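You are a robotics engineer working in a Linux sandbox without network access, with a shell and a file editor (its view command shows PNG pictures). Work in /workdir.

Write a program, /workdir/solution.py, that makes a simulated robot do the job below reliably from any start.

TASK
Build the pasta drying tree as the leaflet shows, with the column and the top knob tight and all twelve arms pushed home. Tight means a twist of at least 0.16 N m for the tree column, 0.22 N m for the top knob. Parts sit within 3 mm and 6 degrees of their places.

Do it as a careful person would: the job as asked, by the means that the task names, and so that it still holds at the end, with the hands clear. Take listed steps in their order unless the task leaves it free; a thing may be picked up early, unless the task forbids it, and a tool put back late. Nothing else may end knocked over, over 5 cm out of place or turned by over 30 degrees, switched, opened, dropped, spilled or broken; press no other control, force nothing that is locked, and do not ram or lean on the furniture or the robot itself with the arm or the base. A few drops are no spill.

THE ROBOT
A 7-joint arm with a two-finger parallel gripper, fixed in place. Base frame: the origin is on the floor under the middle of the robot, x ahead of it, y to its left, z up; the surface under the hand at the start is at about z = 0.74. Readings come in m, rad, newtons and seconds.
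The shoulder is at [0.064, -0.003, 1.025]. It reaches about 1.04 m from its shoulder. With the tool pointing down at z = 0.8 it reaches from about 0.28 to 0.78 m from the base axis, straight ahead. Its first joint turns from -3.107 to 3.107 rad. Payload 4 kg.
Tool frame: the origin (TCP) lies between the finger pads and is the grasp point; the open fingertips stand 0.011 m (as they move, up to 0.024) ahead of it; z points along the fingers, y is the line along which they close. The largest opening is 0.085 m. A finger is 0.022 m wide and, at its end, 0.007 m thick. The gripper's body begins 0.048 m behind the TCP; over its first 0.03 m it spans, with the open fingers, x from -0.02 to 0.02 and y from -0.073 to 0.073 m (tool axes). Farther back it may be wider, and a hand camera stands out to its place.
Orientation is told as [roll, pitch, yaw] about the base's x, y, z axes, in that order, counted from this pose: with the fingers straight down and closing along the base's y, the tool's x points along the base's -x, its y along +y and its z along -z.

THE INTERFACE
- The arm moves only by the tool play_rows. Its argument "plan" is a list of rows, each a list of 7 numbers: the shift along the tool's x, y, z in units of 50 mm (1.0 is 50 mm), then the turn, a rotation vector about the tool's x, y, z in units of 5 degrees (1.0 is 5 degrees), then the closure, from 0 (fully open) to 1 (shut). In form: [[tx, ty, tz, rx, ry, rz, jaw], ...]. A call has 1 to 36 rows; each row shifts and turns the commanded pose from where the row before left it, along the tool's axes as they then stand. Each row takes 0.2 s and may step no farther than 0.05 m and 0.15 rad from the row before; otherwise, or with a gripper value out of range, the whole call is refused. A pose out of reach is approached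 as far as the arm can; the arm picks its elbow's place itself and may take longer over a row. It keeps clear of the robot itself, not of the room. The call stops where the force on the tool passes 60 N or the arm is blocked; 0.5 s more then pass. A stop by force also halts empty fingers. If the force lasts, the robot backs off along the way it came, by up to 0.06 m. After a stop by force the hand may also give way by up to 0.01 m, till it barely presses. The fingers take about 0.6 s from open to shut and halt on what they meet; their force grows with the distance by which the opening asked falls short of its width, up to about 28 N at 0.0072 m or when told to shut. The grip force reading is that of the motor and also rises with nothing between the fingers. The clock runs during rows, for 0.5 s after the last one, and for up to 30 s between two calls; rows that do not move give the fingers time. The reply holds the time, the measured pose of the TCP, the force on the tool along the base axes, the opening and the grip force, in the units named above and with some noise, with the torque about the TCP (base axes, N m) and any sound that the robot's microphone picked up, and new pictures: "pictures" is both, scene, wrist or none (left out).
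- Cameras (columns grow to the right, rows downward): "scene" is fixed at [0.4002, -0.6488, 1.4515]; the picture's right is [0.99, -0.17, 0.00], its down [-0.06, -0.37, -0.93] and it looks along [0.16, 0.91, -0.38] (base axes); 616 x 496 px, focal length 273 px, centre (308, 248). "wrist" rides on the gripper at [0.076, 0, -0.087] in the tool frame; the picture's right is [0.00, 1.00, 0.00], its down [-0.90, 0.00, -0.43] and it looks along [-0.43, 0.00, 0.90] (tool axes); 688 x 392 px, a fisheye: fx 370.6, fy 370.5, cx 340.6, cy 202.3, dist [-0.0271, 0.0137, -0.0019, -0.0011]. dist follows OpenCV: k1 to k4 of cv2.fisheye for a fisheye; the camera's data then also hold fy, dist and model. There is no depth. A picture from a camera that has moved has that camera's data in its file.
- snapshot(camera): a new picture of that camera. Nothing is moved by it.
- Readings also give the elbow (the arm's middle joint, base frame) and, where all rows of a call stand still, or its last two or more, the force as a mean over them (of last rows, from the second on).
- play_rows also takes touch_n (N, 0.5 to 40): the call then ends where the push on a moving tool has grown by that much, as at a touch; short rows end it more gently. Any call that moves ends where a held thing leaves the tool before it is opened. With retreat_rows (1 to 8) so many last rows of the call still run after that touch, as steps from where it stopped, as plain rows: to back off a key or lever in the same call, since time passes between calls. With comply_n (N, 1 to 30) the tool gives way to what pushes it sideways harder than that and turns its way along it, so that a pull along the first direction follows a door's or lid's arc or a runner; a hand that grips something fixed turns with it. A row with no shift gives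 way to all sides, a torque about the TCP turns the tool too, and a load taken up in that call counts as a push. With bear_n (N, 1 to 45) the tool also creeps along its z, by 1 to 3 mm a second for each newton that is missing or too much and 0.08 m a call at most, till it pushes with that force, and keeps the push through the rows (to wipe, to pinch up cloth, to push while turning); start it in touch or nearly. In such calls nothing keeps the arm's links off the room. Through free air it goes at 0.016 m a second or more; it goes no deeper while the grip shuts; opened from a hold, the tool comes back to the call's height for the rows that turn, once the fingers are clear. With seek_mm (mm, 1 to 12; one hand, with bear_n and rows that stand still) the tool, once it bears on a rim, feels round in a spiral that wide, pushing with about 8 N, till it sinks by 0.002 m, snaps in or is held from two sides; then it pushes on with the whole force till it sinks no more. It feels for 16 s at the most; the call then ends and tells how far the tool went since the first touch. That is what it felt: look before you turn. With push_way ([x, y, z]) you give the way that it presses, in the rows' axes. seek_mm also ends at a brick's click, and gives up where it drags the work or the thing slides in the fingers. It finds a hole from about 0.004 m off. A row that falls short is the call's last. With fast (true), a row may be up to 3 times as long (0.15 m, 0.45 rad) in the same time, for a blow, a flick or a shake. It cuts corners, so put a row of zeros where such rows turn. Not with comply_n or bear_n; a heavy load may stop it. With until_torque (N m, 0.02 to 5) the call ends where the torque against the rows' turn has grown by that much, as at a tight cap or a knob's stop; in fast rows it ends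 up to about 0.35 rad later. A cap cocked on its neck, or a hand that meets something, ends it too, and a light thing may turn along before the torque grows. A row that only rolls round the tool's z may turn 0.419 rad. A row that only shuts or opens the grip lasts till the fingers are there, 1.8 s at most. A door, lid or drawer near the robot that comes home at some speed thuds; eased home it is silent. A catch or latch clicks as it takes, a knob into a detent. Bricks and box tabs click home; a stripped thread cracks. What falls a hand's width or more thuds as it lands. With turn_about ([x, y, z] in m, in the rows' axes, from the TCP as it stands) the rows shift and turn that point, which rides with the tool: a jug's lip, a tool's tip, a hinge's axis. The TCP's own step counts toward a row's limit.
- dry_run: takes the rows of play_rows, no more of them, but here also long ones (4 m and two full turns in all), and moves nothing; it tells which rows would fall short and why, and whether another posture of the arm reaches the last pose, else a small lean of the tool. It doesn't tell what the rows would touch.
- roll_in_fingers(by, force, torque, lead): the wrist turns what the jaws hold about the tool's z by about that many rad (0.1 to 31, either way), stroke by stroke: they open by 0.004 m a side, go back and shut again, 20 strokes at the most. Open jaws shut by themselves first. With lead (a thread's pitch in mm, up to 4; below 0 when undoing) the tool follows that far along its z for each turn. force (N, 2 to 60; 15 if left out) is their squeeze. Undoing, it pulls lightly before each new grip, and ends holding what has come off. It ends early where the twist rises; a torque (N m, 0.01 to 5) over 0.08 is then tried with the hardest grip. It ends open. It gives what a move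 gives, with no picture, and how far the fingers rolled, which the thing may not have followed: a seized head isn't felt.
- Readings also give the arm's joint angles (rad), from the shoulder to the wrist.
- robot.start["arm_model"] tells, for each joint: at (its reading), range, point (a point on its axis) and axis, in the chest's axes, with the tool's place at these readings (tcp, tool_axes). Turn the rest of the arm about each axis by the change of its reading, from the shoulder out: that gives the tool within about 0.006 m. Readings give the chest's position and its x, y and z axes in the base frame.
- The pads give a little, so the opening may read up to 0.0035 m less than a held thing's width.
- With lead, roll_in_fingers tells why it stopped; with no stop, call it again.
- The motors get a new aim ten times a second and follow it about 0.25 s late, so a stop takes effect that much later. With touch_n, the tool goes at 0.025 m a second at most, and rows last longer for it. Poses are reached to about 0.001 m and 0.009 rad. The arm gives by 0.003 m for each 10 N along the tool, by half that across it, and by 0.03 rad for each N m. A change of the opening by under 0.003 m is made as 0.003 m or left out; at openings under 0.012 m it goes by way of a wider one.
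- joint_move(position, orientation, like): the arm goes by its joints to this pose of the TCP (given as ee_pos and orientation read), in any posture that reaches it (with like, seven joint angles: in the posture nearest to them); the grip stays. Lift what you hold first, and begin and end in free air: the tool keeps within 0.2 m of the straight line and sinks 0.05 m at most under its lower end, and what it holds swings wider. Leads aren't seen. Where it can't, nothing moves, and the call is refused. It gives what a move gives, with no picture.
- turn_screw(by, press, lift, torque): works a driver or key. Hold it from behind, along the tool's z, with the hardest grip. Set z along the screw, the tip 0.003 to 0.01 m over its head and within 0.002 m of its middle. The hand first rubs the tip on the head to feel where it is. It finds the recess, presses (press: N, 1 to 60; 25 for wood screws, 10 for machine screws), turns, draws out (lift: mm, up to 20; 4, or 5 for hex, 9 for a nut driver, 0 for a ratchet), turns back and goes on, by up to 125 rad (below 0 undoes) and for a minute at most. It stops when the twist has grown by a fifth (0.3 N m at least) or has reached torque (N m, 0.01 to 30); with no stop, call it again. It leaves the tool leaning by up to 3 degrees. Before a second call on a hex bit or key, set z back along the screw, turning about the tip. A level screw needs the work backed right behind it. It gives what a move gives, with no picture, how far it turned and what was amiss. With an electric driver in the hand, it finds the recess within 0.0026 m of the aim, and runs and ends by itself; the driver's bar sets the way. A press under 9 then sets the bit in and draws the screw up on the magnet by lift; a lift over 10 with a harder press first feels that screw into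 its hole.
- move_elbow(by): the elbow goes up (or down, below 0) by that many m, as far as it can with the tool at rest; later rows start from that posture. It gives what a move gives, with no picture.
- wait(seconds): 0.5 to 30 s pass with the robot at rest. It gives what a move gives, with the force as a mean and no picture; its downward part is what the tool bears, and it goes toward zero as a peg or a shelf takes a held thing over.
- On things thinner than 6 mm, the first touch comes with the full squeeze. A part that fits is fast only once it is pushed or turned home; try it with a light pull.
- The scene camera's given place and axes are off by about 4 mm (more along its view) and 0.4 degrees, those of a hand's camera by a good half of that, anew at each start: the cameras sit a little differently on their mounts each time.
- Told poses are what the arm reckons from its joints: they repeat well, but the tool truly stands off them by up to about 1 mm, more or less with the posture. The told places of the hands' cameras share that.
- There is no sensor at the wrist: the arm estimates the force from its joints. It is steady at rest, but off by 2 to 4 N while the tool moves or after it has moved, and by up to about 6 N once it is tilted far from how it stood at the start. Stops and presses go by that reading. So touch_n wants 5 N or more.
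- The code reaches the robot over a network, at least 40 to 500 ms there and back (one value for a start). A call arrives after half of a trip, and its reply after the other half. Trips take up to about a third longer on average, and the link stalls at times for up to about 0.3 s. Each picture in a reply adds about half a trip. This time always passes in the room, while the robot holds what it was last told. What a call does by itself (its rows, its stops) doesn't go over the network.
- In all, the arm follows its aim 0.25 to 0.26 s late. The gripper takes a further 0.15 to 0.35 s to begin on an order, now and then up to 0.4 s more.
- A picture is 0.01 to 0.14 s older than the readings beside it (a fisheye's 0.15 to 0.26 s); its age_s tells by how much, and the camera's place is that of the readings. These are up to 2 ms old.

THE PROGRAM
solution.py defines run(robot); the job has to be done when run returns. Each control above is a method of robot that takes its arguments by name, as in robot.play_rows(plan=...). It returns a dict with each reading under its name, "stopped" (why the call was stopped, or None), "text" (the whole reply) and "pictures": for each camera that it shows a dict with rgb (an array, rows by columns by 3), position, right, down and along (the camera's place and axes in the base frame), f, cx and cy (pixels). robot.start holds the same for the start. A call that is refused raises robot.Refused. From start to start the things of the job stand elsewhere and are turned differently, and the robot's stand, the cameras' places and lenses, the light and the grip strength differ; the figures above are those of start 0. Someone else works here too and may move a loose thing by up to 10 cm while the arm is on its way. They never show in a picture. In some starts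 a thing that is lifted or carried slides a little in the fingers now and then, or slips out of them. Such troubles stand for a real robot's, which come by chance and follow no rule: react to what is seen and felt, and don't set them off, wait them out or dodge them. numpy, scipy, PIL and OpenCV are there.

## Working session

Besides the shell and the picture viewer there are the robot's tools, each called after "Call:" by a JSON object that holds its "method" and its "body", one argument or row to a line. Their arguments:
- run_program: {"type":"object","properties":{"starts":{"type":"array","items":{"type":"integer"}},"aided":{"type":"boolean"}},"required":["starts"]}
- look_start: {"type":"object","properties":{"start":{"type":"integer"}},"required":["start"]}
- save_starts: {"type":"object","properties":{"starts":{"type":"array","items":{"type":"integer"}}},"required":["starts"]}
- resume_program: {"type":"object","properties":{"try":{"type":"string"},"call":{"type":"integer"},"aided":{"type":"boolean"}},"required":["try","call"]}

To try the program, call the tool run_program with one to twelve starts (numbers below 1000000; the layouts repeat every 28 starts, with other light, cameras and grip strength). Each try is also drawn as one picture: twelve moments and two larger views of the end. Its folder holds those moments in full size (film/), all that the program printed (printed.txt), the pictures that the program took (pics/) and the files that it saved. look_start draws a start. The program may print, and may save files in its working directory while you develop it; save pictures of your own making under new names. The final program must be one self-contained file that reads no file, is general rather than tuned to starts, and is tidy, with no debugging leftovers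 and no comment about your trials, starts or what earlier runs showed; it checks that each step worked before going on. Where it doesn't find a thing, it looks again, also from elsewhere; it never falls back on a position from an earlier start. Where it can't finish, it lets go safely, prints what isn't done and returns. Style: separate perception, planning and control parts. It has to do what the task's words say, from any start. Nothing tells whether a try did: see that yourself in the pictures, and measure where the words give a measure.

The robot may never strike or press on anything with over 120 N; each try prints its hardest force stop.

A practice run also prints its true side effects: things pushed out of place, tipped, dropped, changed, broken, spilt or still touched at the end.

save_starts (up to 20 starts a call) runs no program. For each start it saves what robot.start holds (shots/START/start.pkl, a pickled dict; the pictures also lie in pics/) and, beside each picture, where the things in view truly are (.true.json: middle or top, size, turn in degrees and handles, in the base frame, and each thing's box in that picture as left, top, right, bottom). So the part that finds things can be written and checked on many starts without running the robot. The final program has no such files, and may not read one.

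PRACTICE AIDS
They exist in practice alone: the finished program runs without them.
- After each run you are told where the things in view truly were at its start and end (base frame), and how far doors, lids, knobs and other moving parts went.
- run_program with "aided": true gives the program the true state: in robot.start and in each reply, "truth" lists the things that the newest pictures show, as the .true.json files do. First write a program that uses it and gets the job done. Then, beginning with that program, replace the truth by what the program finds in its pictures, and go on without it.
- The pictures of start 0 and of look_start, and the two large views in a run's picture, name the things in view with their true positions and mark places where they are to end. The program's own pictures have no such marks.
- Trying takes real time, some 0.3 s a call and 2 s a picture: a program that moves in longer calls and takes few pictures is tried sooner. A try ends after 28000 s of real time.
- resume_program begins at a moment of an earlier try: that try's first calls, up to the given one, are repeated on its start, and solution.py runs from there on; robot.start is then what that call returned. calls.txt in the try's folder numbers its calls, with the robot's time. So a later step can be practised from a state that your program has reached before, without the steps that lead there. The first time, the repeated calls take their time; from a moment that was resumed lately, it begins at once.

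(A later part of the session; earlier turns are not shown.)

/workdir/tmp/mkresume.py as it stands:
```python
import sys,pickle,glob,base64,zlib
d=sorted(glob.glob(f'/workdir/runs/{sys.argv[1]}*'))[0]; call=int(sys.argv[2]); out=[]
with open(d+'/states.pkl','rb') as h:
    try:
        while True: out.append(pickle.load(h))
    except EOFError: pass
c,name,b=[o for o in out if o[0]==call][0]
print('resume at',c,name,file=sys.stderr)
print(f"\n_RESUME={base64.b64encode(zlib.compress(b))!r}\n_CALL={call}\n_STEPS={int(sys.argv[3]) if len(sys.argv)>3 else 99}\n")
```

```bash
cd /workdir && ls && wc -l src/*.py && cat build.sh && ls runs | tail -20
```

```text
build.sh
exp
pics
runs
shots
solution.py
src
start0
tmp
    95 src/00_head.py
   254 src/10_geometry.py
   480 src/20_views.py
   329 src/30_finding.py
   234 src/40_planning.py
   396 src/50_grasps.py
   160 src/60_control.py
   288 src/70_looking.py
   376 src/80_hands.py
   173 src/90_job.py
  2785 total
#!/bin/bash
# usage: build.sh [debug|final|resume RUN CALL [STEPS] [exp.py]|experiment.py]
cd /workdir
case "$1" in
 final) cat src/[0-9]*.py | python3 tmp/strip.py > solution.py;;
 debug|"") cat src/[0-9]*.py exp/trace.py > solution.py;;
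 resume) (cat src/[0-9]*.py $5; python3 tmp/mkresume.py $2 $3 $4; cat exp/trace.py) > solution.py;;
 *) cat src/[0-9]*.py "$@" exp/trace.py > solution.py;;
esac
python3 -c "import ast;ast.parse(open('/workdir/solution.py').read())"
(cat src/[0-9]*.py; echo; echo "def trace(*a): print(*[np.round(v,4) if isinstance(v,(float,np.ndarray)) else v for v in a])") > tmp/lib.py
045_start8
046_start10
046_start8
047_start14
047_start15
048_start16
048_start17
049_start16
050_start16
051_start16
051_start17
052_start16
053_start18
053_start19
054_start20
054_start21
055_start22
055_start23
056_start24
056_start25
```

```bash
cd /workdir && cat src/00*.py src/10*.py src/20*.py
```

```text
"""Builds the pasta drying tree of the leaflet.

Order of the leaflet: column on the marble base; three times a hub and a spacer, each hub
turned 30 degrees further anticlockwise; the top knob; four arms per hub, from the bottom up.

Parts of this file: dimensions, geometry, perception, planning, control, the job.
All lengths are in metres, angles in radians, and places in the robot's base frame.
"""
import contextlib
import copy
import functools
import itertools
from dataclasses import dataclass, field, replace

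import cv2
import numpy as np
from scipy import ndimage
from scipy.spatial.transform import Rotation

# ======================================================================================
# Dimensions
# ======================================================================================


@dataclass(frozen=True)
class Kind:
    """A kind of part. All are round about their own z axis, which starts at their foot."""
    name: str
    colour: str
    profile: tuple          # (height, radius) along the outline of the coloured portion
    blocks: tuple           # (from, to, radius) of the cylinders that enclose the whole part
    grip_width: float = 0.0
    reversible: bool = False
    slope: float = 0.0      # how its axis rises when it lies on its side

    @property
    def length(self):
        return self.blocks[-1][1]

    @property
    def radius(self):
        return max(block[2] for block in self.blocks)


BASE = Kind("base", "white", ((0.021, 0.085), (0.024, 0.082)), ((0, 0.024, 0.085), (0.024, 0.038, 0.005)))
COLUMN = Kind("column", "wood",
              ((0, 0.026), (0.008, 0.026), (0.022, 0.015), (0.108, 0.015), (0.116, 0.02), (0.12, 0.02)),
              ((0, 0.02, 0.026), (0.02, 0.11, 0.015), (0.11, 0.12, 0.02), (0.12, 0.28, 0.004)), 0.030, False, -0.06)
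ROD = Kind("rod", "usable", ((0, 0.004), (0.16, 0.004)), ((0, 0.16, 0.004),), 0.008)
HUB = Kind("hub", "brown", ((0, 0.028), (0.028, 0.028)), ((0, 0.028, 0.028),), 0.056, True)
SPACER = Kind("spacer", "wood", ((0, 0.014), (0.02, 0.014)), ((0, 0.02, 0.014),), 0.028, True)
KNOB = Kind("knob", "green",
            ((0, 0.012), (0.008, 0.012), (0.012, 0.0154), (0.018, 0.0175), (0.024, 0.0175), (0.030, 0.0154),
             (0.035, 0.011), (0.039, 0.003)), ((0, 0.039, 0.018),), 0.034)
ARM = Kind("arm", "wood", ((0, 0.0045), (0.0015, 0.006), (0.1585, 0.006), (0.16, 0.0045)),
           ((0, 0.16, 0.006),), 0.012, True)

KIT = {COLUMN: 1, HUB: 3, SPACER: 3, KNOB: 1, ARM: 12}

TABLE_Z = 0.74
BASE_HEIGHT, SHOULDER_HEIGHT = 0.024, 0.12
HOLE_RADIUS, HOLE_BOTTOM = 0.0066, 0.0095
KNOB_CENTRE, THREAD_PITCH = 0.021, 0.00125
FREE_DROP = 0.0085          # how far the column and the knob go over their screws before the threads meet
PROTRUSION = 0.0022         # how far an arm may be seen to stand out and still count as home
HUB_STAGGER, ARM_DROOP = np.radians(30), np.radians(3.5)
COLUMN_TORQUE, KNOB_TORQUE = 0.16, 0.22
RACK_LENGTH, RACK_WIDTH, RACK_HEIGHT, RACK_FLOOR, RAIL_OFFSET = 0.26, 0.12, 0.022, 0.006, 0.052
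LEAFLET_WIDTH, LEAFLET_HEIGHT, LEAFLET_LEAN = 0.42, 0.30, 0.33

MAX_OPENING, PAD_WIDTH, PAD_CENTRE, SET_DOWN_GAP = 0.0853, 0.022, 0.018, 0.005
CAMERA_PLACE = np.array([0.076, 0.0, -0.087])
CAMERA_REACH = np.radians(52.5)     # how far off the tool's z the hand camera sees, past the fingers

UP = np.array([0.0, 0.0, 1.0])
TOOL_DOWN = np.diag([-1.0, 1.0, -1.0])
FELL_SHORT = "it fell short"


class Trouble(Exception):
    """A step did not work; the message says what was seen or felt."""


class NoWay(Trouble):
    """A pose cannot be reached."""


class Lost(Trouble):
    """A thing is not where it was last seen."""


class BadGrip(Trouble):
    """The part in the hand cannot be fitted as it is held."""


# ======================================================================================
# Geometry
# ======================================================================================

def unit(v):
    v = np.asarray(v, float)
    return v / np.maximum(np.linalg.norm(v, axis=-1, keepdims=True), 1e-12)


def dot(a, b):
    return np.sum(a * b, axis=-1)


def ramp(x, low, high):
    """0 up to low and 1 from high on; high may be the smaller one."""
    return np.clip((x - low) / (high - low), 0, 1)


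def wrap(angle, period=2 * np.pi):
    return (np.asarray(angle) + period / 2) % period - period / 2


def heading(angle):
    """Level unit vector(s) at this angle from the x axis."""
    angle = np.asarray(angle, float)
    return np.stack([np.cos(angle), np.sin(angle), np.zeros_like(angle)], -1)


def bearing(v):
    return np.arctan2(v[..., 1], v[..., 0])


def at_height(point, z):
    return np.array([point[0], point[1], z], float)


def level_distance(a, b):
    return np.hypot(a[..., 0] - b[..., 0], a[..., 1] - b[..., 1])


def about(axis, angle):
    """Rotation matrix, or stack of them, about the coordinate axis 0, 1 or 2."""
    angle = np.asarray(angle, float)
    i, j = (axis + 1) % 3, (axis + 2) % 3
    m = np.zeros(angle.shape + (3, 3))
    m[..., axis, axis] = 1.0
    m[..., i, i] = m[..., j, j] = np.cos(angle)
    m[..., j, i] = np.sin(angle)
    m[..., i, j] = -np.sin(angle)
    return m


def turn_matrix(rotvec):
    return Rotation.from_rotvec(rotvec).as_matrix()


def turn_vector(matrix):
    return Rotation.from_matrix(matrix).as_rotvec()


def axes_along(direction):
    """Axes whose z is this direction and whose y is level."""
    return about(2, bearing(direction)) @ about(1, np.arccos(np.clip(unit(direction)[2], -1, 1)))


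def tool_axes(camera_side, lean=0.0):
    """Axes of the downward tool with the hand camera towards the bearing camera_side.

    A positive lean moves the wrist to the camera's side.
    """
    return about(2, camera_side) @ about(1, lean) @ about(0, np.pi)


@dataclass
class Pose:
    """A place and axes (columns); both may be stacks."""
    p: np.ndarray
    R: np.ndarray

    def __matmul__(self, other):
        return Pose(self.p + (self.R @ other.p[..., None])[..., 0], self.R @ other.R)

    def __getitem__(self, index):
        return Pose(self.p[index], self.R[index])

    def inverse(self):
        back = np.swapaxes(self.R, -1, -2)
        return Pose(-(back @ self.p[..., None])[..., 0], back)

    @property
    def axis(self):
        return self.R[..., 2]

    def world(self, local):
        return self.p + np.asarray(local) @ self.R.T

    def local(self, point):
        return (np.asarray(point) - self.p) @ self.R

    def shifted(self, by):
        return Pose(self.p + by, self.R)

    def advanced(self, distance):
        """Shifted along its own z."""
        return self.shifted(distance * self.axis)

    def turned(self, centre, rotvec):
        m = turn_matrix(rotvec)
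        return Pose(centre + m @ (self.p - centre), m @ self.R)

    def towards(self, other, fraction):
        step = turn_vector(other.R @ self.R.T)
        return Pose(self.p + fraction * (other.p - self.p), turn_matrix(fraction * step) @ self.R)

    def gap(self, other):
        return (float(np.linalg.norm(other.p - self.p)),
                float(np.linalg.norm(turn_vector(other.R @ self.R.T))))


def upright(place, yaw=0.0):
    return Pose(np.asarray(place, float), about(2, yaw))


def spin(angle):
    """The pure turn(s) about z."""
    return Pose(np.zeros(np.shape(angle) + (3,)), about(2, angle))


def stack(poses):
    return Pose(np.array([s.p for s in poses]), np.array([s.R for s in poses]))


def holding(local, point, R):
    """The pose with axes R that brings its point local to point."""
    return Pose(np.asarray(point) - R @ np.asarray(local), R)


def cylinder_distance(local, low, high, radius):
    radial = np.hypot(local[..., 0], local[..., 1]) - radius
    axial = np.abs(local[..., 2] - (low + high) / 2) - (high - low) / 2
    return np.hypot(np.maximum(radial, 0), np.maximum(axial, 0)) + np.minimum(np.maximum(radial, axial), 0)


@dataclass(eq=False)
class Part:
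    """A part with the pose of its foot; support is the share of its outline that was seen."""
    kind: Kind
    pose: Pose
    support: float = 0.0

    @property
    def middle(self):
        return self.pose.advanced(self.kind.length / 2).p

    @property
    def standing(self):
        return self.pose.axis[2] > 0.9

    @property
    def plumb(self):
        return self.pose.axis[2] > 0.9999

    def reversed(self):
        return self.pose @ Pose(self.kind.length * UP, about(0, np.pi))

    def core(self):
        """Points along the axis of the coloured portion."""
        return self.pose.world(np.outer(np.linspace(0.1, 0.9, 7) * self.kind.profile[-1][0], UP))

    def distance(self, pts):
        local = self.pose.local(pts)
        return np.min([cylinder_distance(local, *block) for block in self.kind.blocks], axis=0)

    def hulls(self):
        """Sets of points whose convex hulls enclose the part."""
        round_ = heading(np.linspace(0, 2 * np.pi, 12, endpoint=False))
        return [self.pose.world(np.vstack([(radius + 0.003) * round_ + z * UP for z in np.linspace(low, high, 4)]))
                for low, high, radius in self.kind.blocks]

    def spheres(self):
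        """Rows of (x, y, z, radius) that enclose the part."""
        rows = []
        for low, high, radius in self.kind.blocks:
            inset = min(radius, high - low) / 2
            heights = np.linspace(low + inset, high - inset, int((high - low) / max(radius, 0.008) / 1.5) + 1)
            rows += [(*self.pose.advanced(z).p, radius) for z in heights]
        return np.array(rows)


def lying(kind, ground, yaw):
    """A part on its side, with the middle of its coloured portion over this point of the ground."""
    heights, radii = np.array(kind.profile).T
    centre = heights[-1] / 2
    rise = np.max(radii * np.cos(kind.slope) - (heights - centre) * np.sin(kind.slope))
    return Part(kind, holding(centre * UP, ground + rise * UP, axes_along(heading(yaw) + np.tan(kind.slope) * UP)))


def stacked(parts):
    """One part with the outline of these parts, which stand one on the other."""
    foot = parts[0].pose.p
    profile = [(z + part.pose.p[2] - foot[2], radius) for part in parts for z, radius in part.kind.profile]
    profile = tuple((z + 1e-5 * i, radius) for i, (z, radius) in enumerate(profile))
    return Part(Kind("tree", "timber", profile, ((0, profile[-1][0], HUB.radius),)), upright(foot))


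def stack_height(level):
    """The height of the foot of a hub; for level 3 that of the knob."""
    return TABLE_Z + BASE_HEIGHT + SHOULDER_HEIGHT + level * (HUB.length + SPACER.length)


def hole_poses(hub_pose):
    """The poses of level arms that are fully in the four holes of a hub."""
    ways = heading(bearing(hub_pose.R[:, 0]) + np.arange(4) * np.pi / 2)
    return [Pose(hub_pose.advanced(HUB.length / 2).p + HOLE_BOTTOM * way, axes_along(way)) for way in ways]


def hanging(hole, swing=0.0):
    """An arm in the hole with this pose; it droops in its socket, and may be swung aside."""
    mouth = hole.advanced(HUB.radius - HOLE_BOTTOM).p
    return Part(ARM, hole.turned(mouth, ARM_DROOP * np.cross(UP, hole.axis) + swing * UP))


@dataclass(eq=False)
class Box:
    pose: Pose
    half: np.ndarray

    def distance(self, pts):
        d = np.abs(self.pose.local(pts)) - self.half
        return np.linalg.norm(np.maximum(d, 0), axis=-1) + np.minimum(d.max(-1), 0)

    def hulls(self):
        return [self.pose.world(self.half * list(itertools.product(np.linspace(-1, 1, 5), repeat=3)))]

    def covers(self, pts, margin=0.0):
        """Whether the points lie over or under this upright box, widened by the margin."""
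        return np.all(np.abs(self.pose.local(pts)[..., :2]) < self.half[:2] + margin, axis=-1)


@dataclass(eq=False)
class Wall:
    """Everything behind a plane."""
    point: np.ndarray
    normal: np.ndarray

    def distance(self, pts):
        return (pts - self.point) @ self.normal


def fingertip_reach(opening):
    """How far the fingertips stand ahead of the TCP; the fingers swing on 57.5 mm links."""
    return float(np.sqrt(0.0575 ** 2 - (opening / 2 - 0.0057) ** 2)) - 0.033


# ======================================================================================
# Perception: pictures and colours
# ======================================================================================

def tints(rgb):
    """Yellowness and redness as logarithms of channel ratios, and the brightness."""
    logs = np.log(rgb + 4.0)
    return logs[..., 1] - logs[..., 2], logs[..., 0] - logs[..., 1], rgb.mean(-1)


class HandCamera:
    """What holds for all pictures of the hand camera: its mounting error and its colour cast."""

    def __init__(self):
        self.mount = upright(np.zeros(3))
        self.table_tint = None

    def learn_tint(self, pictures):
        """Takes the colour of the table, the bluest large thing in view, as the reference."""
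        pixels = np.vstack([cv2.blur(p["rgb"], (3, 3))[::3, ::3].reshape(-1, 3) for p in pictures])
        yellow, red, light = tints(pixels[pixels.max(1) < 250].astype(np.float32))
        warmth = np.where(light > 85, yellow + red, np.nan)
        table = warmth < np.nanpercentile(warmth, 12) + 0.09
        self.table_tint = float(np.median(yellow[table])), float(np.median(red[table]))


class View:
    """A picture of the hand camera, with the maps of its colours."""

    def __init__(self, camera, picture, opening):
        self.camera, self.picture = camera, picture
        self.told = Pose(np.array(picture["position"], float),
                         np.array([picture[name] for name in ("right", "down", "along")], float).T)
        self.focal = picture["f"]
        self.rgb = cv2.GaussianBlur(picture["rgb"].astype(np.float32), (0, 0), 0.6)
        self.maps = self.classify()
        self.maps["usable"] = self.beside_fingers(opening)

    @property
    def pose(self):
        return self.told @ self.camera.mount

    def classify(self):
        yellow, red, light = tints(self.rgb)
        yellow, red = yellow - self.camera.table_tint[0], red - self.camera.table_tint[1]
        warm, green, shade = yellow + red, (yellow - red) / 2, ramp(light, 75, 45)
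        pink = cv2.GaussianBlur(red - yellow, (0, 0), 0.6)
        wood = ramp(yellow, 0.2, 0.3) * ramp(red, 0.52, 0.46) * ramp(red, 0.0, 0.08) * ramp(light, 40, 60)
        brown = ramp(red + 0.2 * shade, 0.38, 0.48) * ramp(yellow + 0.1 * shade, 0.18, 0.28) * ramp(light, 190, 160)
        return {
            "table": ramp(warm, 0.17, 0.11) * ramp(green, 0.055, 0.035) * ramp(light, 50, 70),
            "white": ramp(warm, 0.10, 0.16) * ramp(yellow, 0.30, 0.22) * ramp(light, 120, 160),
            "wood": wood,
            "lit wood": wood * light * np.exp(3 * (pink + 0.25)),
            "pink": pink,
            "brown": brown,
            "timber": np.maximum(wood, brown),
            "green": ramp(red, -0.05, -0.13) * ramp(yellow, 0.08, 0.16),
            "light": light,
            "rgb": self.rgb,
            "look": np.dstack([yellow, red, 0.35 * np.log(light + 20)]),
< truncated lines 411-547 >
...ear]) / peak.sum(1)
    return Edges(view, points, outward, offset, ramp(response[rows[:, 0], best], 0.015, 0.06))


def stretch_support(part, views, bounds, least_points):
    """The share of the outline that lies on edges: in all, and between bounds along the axis where enough is in view."""
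    found = [edges for view in views if (edges := find_edges(part, view, 0)) is not None]
    if not found:
        return 0.0, []
    hits = np.concatenate([edges.hits for edges in found])
    stretch = np.digitize(part.pose.local(np.vstack([edges.points for edges in found]))[:, 2], bounds)
    return hits.mean(), [hits[stretch == i].mean() for i, least in enumerate(least_points) if sum(stretch == i) >= least]


def support(part, views):
    """The share of the outline that lies on edges; an arm also needs some in each of its stretches."""
    whole, stretches = stretch_support(part, views, (0.002, 0.03, 0.13, 0.158), (6, 16, 16, 16, 6))
    return float(min(whole, 0.25 + min(stretches, default=0.0)) if part.kind is ARM else whole)


def freedom(shifts=(), turns=()):
    """The ways in which a fit may move a thing: columns of (shift, turn), each one deviation long."""
    return np.array([[*s, 0, 0, 0] for s in shifts] + [[0, 0, 0, *t] for t in turns], float).reshape(-1, 6).T


def sliding(deviation):
    return freedom(deviation * np.eye(3)[:2])


def floating(part, shift, tilt):
    return freedom(np.diag(np.broadcast_to(shift, 3)), np.broadcast_to(tilt, 2)[:, None] * part.pose.R.T[:2])


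class OutlineFit:
    """Moves parts, and on request the camera's mount, until their outlines lie on edges."""

    MOUNT_FREEDOM = freedom(np.diag((0.002, 0.002, 0.006)), 0.004 * np.eye(3))
    EDGE_NOISE, INDEPENDENT_POINTS = 0.5, 12

    def __init__(self, parts, freedoms, views, calibrate=False):
        self.parts, self.views, self.camera = parts, views, views[0].camera
        self.freedoms = list(freedoms) + [self.MOUNT_FREEDOM if calibrate else freedom()]
        ends = np.cumsum([0] + [f.shape[1] for f in self.freedoms])
        self.slots = [slice(a, b) for a, b in zip(ends, ends[1:])]
        self.moved = np.zeros(ends[-1] + len(parts))
        self.swell = ends[-1]

    def run(self, window):
        for scale in (1, 0.7, 0.4, 0.2, 0, 0):
            found = [(i, edges) for i, part in enumerate(self.parts) for view in self.views
                     if (edges := find_edges(part, view, scale * window)) is not None]
            if not found:
                break
            self.apply(self.solve(found, scale * window))
        for part in self.parts:
            part.support = support(part, self.views)

    def solve(self, found, window):
        """The robust least-squares step, in deviations, towards the edges."""
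        rows, offsets, weights, spreads = [], [], [], []
        for i, edges in found:
            eye, count = edges.view.pose, len(edges.points)
            slope = edges.outward / edges.pixel_size[:, None]
            row = np.zeros((count, len(self.moved)))
            row[:, self.slots[i]] = np.c_[slope, np.cross(edges.points - self.parts[i].middle, slope)] @ self.freedoms[i]
            row[:, self.slots[-1]] = -np.c_[slope @ eye.R, np.cross(edges.points - eye.p, slope) @ eye.R] @ self.freedoms[-1]
            row[:, self.swell + i] = self.EDGE_NOISE
            rows.append(row)
            offsets.append(edges.offset - self.EDGE_NOISE * self.moved[self.swell + i])
            weights.append(edges.strength * min(1, self.INDEPENDENT_POINTS / count) / self.EDGE_NOISE ** 2)
            spreads.append(np.maximum(0.8, 0.4 * window / edges.pixel_size))
        rows, offsets, weights, spreads = map(np.concatenate, (rows, offsets, weights, spreads))
        step = np.zeros(len(self.moved))
        for slack in (3, 2, 1, 1, 1):
            weighted = rows.T * (weights / (1 + ((offsets - rows @ step) / (slack * spreads)) ** 2) ** 2)
            step = np.linalg.solve(weighted @ rows + np.eye(len(step)), weighted @ offsets - self.moved)
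        return step

    def apply(self, step):
        self.moved += step
        twists = [f @ step[slot] for f, slot in zip(self.freedoms, self.slots)]
        for part, twist in zip(self.parts, twists):
            part.pose = part.pose.turned(part.middle, twist[3:]).shifted(twist[:3])
        self.camera.mount = self.camera.mount @ Pose(twists[-1][:3], turn_matrix(twists[-1][3:]))


def fitted(part, ways, views, window):
    """A copy of the part, fitted to the views."""
    part = replace(part)
    OutlineFit([part], [ways], views).run(window)
    return part


def anywhere(deviation):
    return freedom(np.diag((deviation, deviation, 0.5 * deviation)))


def sighted(part, views, least, trust=0.9):
    """The level shift of an upright part that the views show, or None if none shows it near its place.

    A view from the side is only believed across its line of sight.
    """
    weights, pulls = [], []
    for view in views:
        found = fitted(part, anywhere(0.003), [view], 0.006)
        shift, sight = found.pose.p - part.pose.p, unit(part.middle - view.pose.p)
        trace("   sighted", part.kind.name, found.support, np.array([shift @ unit(np.cross(UP, sight)), shift @ sight, shift[2]]) * 1e3)
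        if found.support >= least and np.linalg.norm(shift) < 0.008:
            across = unit(np.cross(UP, sight))
            onward = np.cross(across, UP)
            weights.append(np.outer(across, across) + sight[2] ** 8 * np.outer(onward, onward))
            pulls.append(weights[-1] @ (shift - sight * shift[2] / min(sight[2], -0.5)))
    return np.linalg.solve(sum(weights) + (1 / trust - 1) * np.eye(3), sum(pulls)) if weights else None


def hinged(part, hinge, shifts, turns):
    """The freedom of a part to shift, and to turn about a point."""
    turns = np.array(turns)
    return np.c_[freedom(shifts), np.c_[np.cross(turns, part.middle - hinge), turns].T]


def best_fit(guesses, ways, views, window, good):
    """The fit of the first guess, unless that is not good and the fit of another one is clearly better."""
    best = None
    for guess in guesses:
        found = fitted(guess, ways(guess), views, window)
        if best is None or found.support > best.support + 0.1:
            best = found
        if best.support >= good:
            break
    return best


def lengthwise_shift(arm, views, reach=0.08, step=0.002):
    """How far to slide an arm along itself onto the stretch that has its colour and its side edges."""
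    marks = np.arange(-reach, ARM.length + reach, step)
    bar = Part(replace(ARM, profile=((marks[0], ARM.radius), (marks[-1], ARM.radius))), arm.pose)
    core, evidence = arm.pose.world(np.outer(marks, UP)), np.zeros(len(marks))
    for view in views:
        evidence -= 2 * view.shows(core) * (1 - view.read("wood", view.project(core[None]))[0])
        if edges := find_edges(bar, view, 0):
            np.add.at(evidence, np.argmin(np.abs(arm.pose.local(edges.points)[:, 2:] - marks), 1), edges.hits - 0.3)
    totals = np.convolve(evidence, np.ones(round(ARM.length / step)), "valid")
    shifts = marks[:len(totals)]
    return shifts[np.argmax(totals - 60 * np.abs(shifts))]


def fitted_lengthwise(part, ways, views):
    """A fitted copy of the part; an arm whose sides fit but not its ends is tried further along as well."""
    first = fitted(part, ways(part), views, 0.006)
    if part.kind is ARM and 0.24 < first.support < 0.7 and abs(shift := lengthwise_shift(first, views)) > 0.004:
        second = fitted(replace(first, pose=first.pose.advanced(shift)), ways(first), views, 0.005)
        return second if second.support > first.support - 0.15 else first
    return first


def fitted_in_hand(part, tool, view, slides=(0.0,), tips=(0.0,)):
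    """The best fit of a held part: it may sit aside with the pads, and have slid or tipped between them."""
    side, across, forward = tool.R.T
    pads, axis = tool.advanced(PAD_CENTRE).p, part.pose.axis
    if part.kind is ARM:
        normal = np.cross(across, axis)
        shifts, turns = [0.001 * across, 0.002 * axis, 0.0015 * normal], [0.02 * across, 0.005 * normal]
    else:
        shifts, turns = [0.001 * across, 0.002 * side, 0.002 * forward], [0.01 * across]
    guesses = [replace(part, pose=part.pose.turned(pads, tip * across).shifted(slide * axis))
               for slide, tip in itertools.product(slides, tips)]
    return best_fit(guesses, lambda guess: hinged(guess, pads, shifts, turns), [view], 0.005, 0.4)


def seen_in_hand(part, tool, view):
    """A held part as the view shows it, however it has slipped; small changes along the line of sight are not believed."""
    if part.kind is ARM:
        return fitted_in_hand(part, tool, view, (0.0, lengthwise_shift(part, [view])), (0.0, -0.1, 0.1, -0.25, 0.25))
    slides = -np.arange(0, 0.036 if part.kind is COLUMN else 0.015, 0.007)
    found = fitted_in_hand(part, tool, view, slides, (0.0,) if part.kind is COLUMN else (0.0, -0.12, 0.12))
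    sight = unit(part.pose.advanced(0.012).p - view.pose.p)
    found.pose = found.pose.shifted(-sight * np.clip((found.pose.p - part.pose.p) @ sight, -0.002, 0.002))
    return found


def sitting_in_hand(arm, tool, view, woodwork):
    """The held arm as the view shows it, or None if its colour or its edges are not about where they should be.

    Edges in front of other woodwork are left out.
    """
    plain = view.without(woodwork)
    found = fitted_in_hand(arm, tool, plain)
    core = found.pose.world(np.outer(np.arange(0.004, ARM.length - 0.003, 0.001), UP))
    lit = view.shows(core) & (np.linalg.norm(core - tool.advanced(PAD_CENTRE).p, axis=1) > 0.03)
    gaps = np.sum(lit & (view.read("wood", view.project(core[None]))[0] < 0.5))
    _, stretches = stretch_support(found, [plain], (0.002, 0.158), (6, 16, 6))
    trace("   sitting", gaps, np.array(stretches) * 100, arm.pose.local(found.pose.p) * 1e3)
    sits = gaps <= 4 and min(stretches, default=1.0) > 0.35 and np.linalg.norm(found.pose.p - arm.pose.p) < 0.007
    return found if sits else None


def seen_in_hole(hole, views):
    """The arm that hangs in a hole, given by the pose of a level arm that is fully in; it may stand out."""
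    way, mouth = hole.axis, hole.advanced(HUB.radius - HOLE_BOTTOM).p
    side = np.cross(UP, way)
    guesses = [hanging(hole.advanced(out), swing) for out in (0, 0.006, 0.012) for swing in (0, -0.05, 0.05)]
    shifts, turns = [0.003 * way, 0.001 * side, 0.0007 * UP], [0.03 * UP, 0.012 * side]
    return best_fit(guesses, lambda guess: hinged(guess, mouth, shifts, turns), views, 0.005, 0.6)


def laid_down(arm, views):
    """The arm laid level on one of the usual rests, if that fits the views about as well as its own pose."""
    rests = TABLE_Z + np.array([ARM.radius, ARM.radius + RACK_FLOOR, RACK_HEIGHT])
    ends = np.maximum([arm.pose.p[2], arm.reversed().p[2]], rests[0])
    rest = rests[np.argmin(np.abs(rests - ends.mean()))]
    if np.abs(ends - rest).max() < 0.004:
        pose = holding(ARM.length / 2 * UP, at_height(arm.middle, rest), axes_along(at_height(arm.pose.axis, 0)))
        level = fitted(Part(ARM, pose), freedom(0.003 * np.eye(3)[:2], [0.03 * UP]), views, 0.003)
        if level.support > arm.support - 0.15:
            return level
    one, other = at_height(arm.pose.p, ends[0]), at_height(arm.reversed().p, ends[1])
    return replace(arm, pose=Pose(one, axes_along(other - one)))


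def likeliest_rest(part, views, ground):
    """The part as it is, upright on this point of the ground, or lying there: whichever fits the views best."""
    guesses = [part, Part(part.kind, upright(ground), part.support)]
    guesses += [lying(part.kind, ground, yaw) for yaw in np.arange(16) * np.pi / 8]
    fits = [fitted(guess, anywhere(0.003) if guess.plumb else floating(guess, (0.005, 0.005, 0.003), 0.12), views, 0.006)
            for guess in guesses]
    best = np.argmax([fit.support + 0.04 * guess.plumb + 0.02 * (guess is part) for guess, fit in zip(guesses, fits)])
    trace("   rests", best, np.array([fit.support for fit in fits]) * 100)
    return guesses[best] if guesses[best].plumb else fits[best]


def seen_lying(part, views):
    """A lying part as the views show it."""
    found = fitted_lengthwise(part, lambda guess: floating(guess, (0.005, 0.005, 0.003), 0.04), views)
    return laid_down(found, views) if part.kind is ARM else found


def hole_contrast(hub, view, angles, rise=0.0, width=0.3):
    """How much darker it is just inside than just outside the rims of holes at these angles round a hub.

    Also returns how well the view shows each of these places.
    """
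    around, rings = np.linspace(0, 2 * np.pi, 24, endpoint=False), []
    for radius in HOLE_RADIUS * np.array([1 - width, 1 + width]):
        side = HUB.radius * heading(angles[:, None] + np.arcsin(radius * np.cos(around) / HUB.radius))
        pixels = view.project(hub.pose.world(side + (HUB.length / 2 + rise + radius * np.sin(around))[:, None] * UP))
        rings.append((np.log(view.read("light", pixels) + 6), view.read("usable", pixels) > 0.99))
    shown = rings[0][1] & rings[1][1]
    contrast = (np.clip(rings[1][0] - rings[0][0], -0.6, 0.6) * shown).sum(1) / (shown.sum(1) + 1e-9)
    facing = dot(heading(angles), unit(hub.pose.local(view.pose.p) - HUB.radius * heading(angles)))
    return contrast, ramp(facing, 0.15, 0.8) * ramp(shown.mean(1), 0.6, 1.0)


def summit(score):
    """Weights that pick out the top of a score."""
    return np.maximum(score - 0.8 * score.max(), 1e-12)


def hole_yaw(hub, views):
    """The turn about the hub's axis that brings its x onto a side hole, and the holes' contrast."""
    angles = np.radians(np.arange(0, 360, 0.5))
    total, weight = np.zeros(len(angles)), np.zeros(len(angles))
    for view in views:
        seen_there = fitted(hub, anywhere(0.0015), [view], 0.003)
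        contrast, seen = hole_contrast(seen_there, view, angles, width=0.15)
        total, weight = total + seen * contrast, weight + seen
    contrast = total.reshape(4, -1).sum(0) / (weight.reshape(4, -1).sum(0) + 0.2)
    return float(np.angle(summit(contrast) @ np.exp(4j * angles[:len(contrast)])) / 4), float(contrast.max())


def hole_offset(hub, way, view):
    """By what turn round the hub and what rise the hole that faces this way is off its place, or None."""
    turns, rises = np.radians(np.arange(-12, 12.1, 0.5)), np.arange(-0.004, 0.0041, 0.0004)
    angles = bearing(way @ hub.pose.R) + turns
    contrast, seen = np.array([hole_contrast(hub, view, angles, rise, 0.12) for rise in rises]).transpose(1, 0, 2)
    best = np.unravel_index(np.argmax(contrast * (seen > 0)), contrast.shape)
    trace("   hole", contrast[best], seen[best], np.degrees(turns[best[1]]), rises[best[0]] * 1e3)
    if contrast[best] < 0.2 or seen[best] < 0.4:
        return None
    weights = summit(contrast * (seen > 0))
    return np.average(turns, weights=weights.sum(0)), np.average(rises, weights=weights.sum(1))
```

```bash
cd /workdir && sed -n 55,205p src/20*.py
```

```text
            "pink": pink,
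            "brown": brown,
            "timber": np.maximum(wood, brown),
            "green": ramp(red, -0.05, -0.13) * ramp(yellow, 0.08, 0.16),
            "light": light,
            "rgb": self.rgb,
            "look": np.dstack([yellow, red, 0.35 * np.log(light + 20)]),
        }

    def beside_fingers(self, opening):
        """1 for the pixels that the fingers and their links do not hide."""
        mask = np.ones(self.rgb.shape[:2], np.float32)
        tip, inner = fingertip_reach(opening), opening / 2
        axes = about(1, -0.445) @ about(2, np.pi / 2)
        camera = Pose(CAMERA_PLACE, axes) @ self.camera.mount
        pad = (0.012, (-0.0015, 0.009), (0.001, -0.04))
        back = (0.012, (0.0, 0.015), (-0.017, -0.04))
        joint = (0.02, (0.001, 0.017), (-0.037, -0.06))
        link = (0.02, (0.001, 0.033), (-0.047, -0.06))
        knuckle = (0.02, (0.001, 0.05), (-0.057, -0.066))
        for side, (depth, across, along) in itertools.product((-1, 1), (pad, back, joint, link, knuckle)):
            corners = np.array(list(itertools.product((-depth, 0, depth), across, along))) + (0, inner, tip)
            pixels = self.pixels(camera.local(corners * (1, side, 1)))
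            cv2.fillConvexPoly(mask, cv2.convexHull(np.round(pixels).astype(np.int32)), 0.0)
        mask[[0, -1]] = mask[:, [0, -1]] = 0
        return mask

    def without(self, shapes):
        """This view with the pixels that the shapes take up marked as unusable."""
        other, mask = copy.copy(self), self.maps["usable"].copy()
        for points in itertools.chain(*(shape.hulls() for shape in shapes)):
            cv2.fillConvexPoly(mask, cv2.convexHull(np.round(self.project(points)).astype(np.int32)), 0.0)
        other.maps = {**self.maps, "usable": mask}
        return other

    def pixels(self, local):
        """Where points in the camera's axes show in the fisheye picture."""
        p = self.picture
        off = np.maximum(np.hypot(local[..., 0], local[..., 1]), 1e-9)
        angle = np.minimum(np.arctan2(off, local[..., 2]), 1.4)
        scale = angle * np.polyval([*p["dist"][::-1], 1.0], angle ** 2) / off
        return np.stack([p["cx"] + p["f"] * scale * local[..., 0], p["cy"] + p["fy"] * scale * local[..., 1]], -1)

    def project(self, pts):
        return self.pixels(self.pose.local(pts)).astype(np.float32)

    def read(self, name, pixels):
        """A map's values at a two-dimensional array of pixels; 0 outside the picture."""
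        return cv2.remap(self.maps[name], pixels, None, cv2.INTER_LINEAR)

    def shows(self, pts):
        return self.read("usable", self.project(np.reshape(pts, (1, -1, 3))))[0] > 0.99


# ======================================================================================
# Perception: fitting the outlines of parts
# ======================================================================================

def silhouette(kind, eye):
    """Points on the outline of a part seen from eye, and the outward directions; in its frame."""
    profile = np.array([(kind.profile[0][0], 0), *kind.profile, (kind.profile[-1][0], 0)])
    steps = np.diff(profile, axis=0)
    faces = unit(np.c_[steps[:, 0], -steps[:, 1]])
    round_ = heading(np.linspace(0, 2 * np.pi, max(28, int(kind.radius / 0.0007)), endpoint=False))
    points, outward = [], []
    for (height, radius), before, after in zip(profile[1:-1], faces, faces[1:]):
        rim = radius * round_ + height * UP
        one, two = (face[0] * round_ + face[1] * UP for face in (before, after))
        across = unit(np.cross(np.cross(UP, round_), eye - rim))
        on_edge = dot(one, eye - rim) * dot(two, eye - rim) < 0
        points.append(rim[on_edge])
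        outward.append((across * np.sign(dot(across, one + two))[:, None])[on_edge])
    for start, step, (out, up) in zip(profile[1:-2], steps[1:-1], faces[1:-1]):
        count = int(np.hypot(*step) / max(0.002, kind.length / 70))
        height, radius = (start + np.outer((np.arange(count) + 0.5) / max(count, 1), step)).T
        cosine = (radius - up / out * (eye[2] - height)) / max(np.hypot(eye[0], eye[1]), 1e-6)
        real = np.abs(cosine) < 1
        for side in (-1, 1):
            radial = heading(bearing(eye) + side * np.arccos(cosine[real]))
            points.append(radius[real, None] * radial + height[real, None] * UP)
            outward.append(out * radial + up * UP)
    points, outward = np.vstack(points), np.vstack(outward)
    free = ~ray_meets(kind, eye, points + 0.0007 * outward)
    return points[free], outward[free]


def ray_meets(kind, eye, through):
    """Whether the rays from eye through these points meet the part; in its frame."""
    heights, radii = np.array(kind.profile).T
    ray = through - eye
    nearest = -(ray[:, :2] @ eye[:2]) / np.maximum(dot(ray[:, :2], ray[:, :2]), 1e-12)
    rise = np.where(np.abs(ray[:, 2:]) < 1e-9, 1e-9, ray[:, 2:])
    probes = eye + np.c_[nearest, (heights - eye[2]) / rise][..., None] * ray[:, None]
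    within = np.abs(probes[..., 2] - (heights[0] + heights[-1]) / 2) <= np.ptp(heights) / 2 + 1e-6
    return np.any(within & (np.hypot(probes[..., 0], probes[..., 1]) < np.interp(probes[..., 2], heights, radii)), 1)


@dataclass
class Edges:
    """Outline points of a part in one view, and how many pixels further out an edge was found."""
    view: View
    points: np.ndarray
    outward: np.ndarray
    offset: np.ndarray
    strength: np.ndarray

    @property
    def pixel_size(self):
        return np.linalg.norm(self.points - self.view.pose.p, axis=1) / self.view.focal

    @property
    def hits(self):
        """For each point, how well it lies on an edge."""
        return self.strength * ramp(np.abs(self.offset) - 0.0004 / self.pixel_size, 1.6, 0.9)


def find_edges(part, view, window):
    """Looks for the part's edge within window of where its outline should be; None if out of view."""
    eye = view.pose.p
    points, outward = silhouette(part.kind, part.pose.local(eye))
    points, outward = part.pose.world(points), outward @ part.pose.R.T
    shown = view.shows(points) if len(points) else []
    if np.sum(shown) < 8:
        return None
    points, outward = points[shown], outward[shown]
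    size = np.linalg.norm(points - eye, axis=1) / view.focal
    reach = max(2.5, window / np.median(size))
    steps = np.arange(-np.ceil(reach) - 3, np.ceil(reach) + 3.1, 0.5)
    pixels = view.project(points[:, None] + steps[:, None] * (size[:, None] * outward)[:, None])
    look, rgb, own, usable = (view.read(name, pixels) for name in ("look", "rgb", part.kind.colour, "usable"))
    change, slope = (np.linalg.norm(values[:, 7:-3] - values[:, 3:-7], axis=-1) for values in (look, rgb))
    inside, outside = np.maximum(own[:, :-10], own[:, 2:-8]), own[:, 10:]
    change *= 1 - 0.5 * outside
    if part.kind is ARM:    # against a rack an arm may show by nothing but its pinker hue
        pink = view.read("pink", pixels)
        fading = np.clip(1.2 * (pink[:, :-10] - pink[:, 7:-3]), 0, 0.1) * outside * own[:, 7:-3]
        change, slope = np.maximum(change, fading), np.maximum(slope, 600 * fading)
    response = change * inside * (usable[:, :-10] * usable[:, 10:] > 0.99)
    steps = steps[5:-5]
    best = np.clip(np.argmax(response * np.exp(-0.6 * (steps / reach) ** 2), 1), 1, len(steps) - 2)
    rows, near = np.arange(len(points))[:, None], np.clip(best[:, None] + np.arange(-4, 5), 0, len(steps) - 1)
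    peak = slope[rows, near]
    peak = np.maximum(peak - 0.6 * peak.max(1, keepdims=True), 1e-9)
    offset = dot(peak, steps[near]) / peak.sum(1)
    return Edges(view, points, outward, offset, ramp(response[rows[:, 0], best], 0.015, 0.06))


def stretch_support(part, views, bounds, least_points):
    """The share of the outline that lies on edges: in all, and between bounds along the axis where enough is in view."""
    found = [edges for view in views if (edges := find_edges(part, view, 0)) is not None]
    if not found:
```

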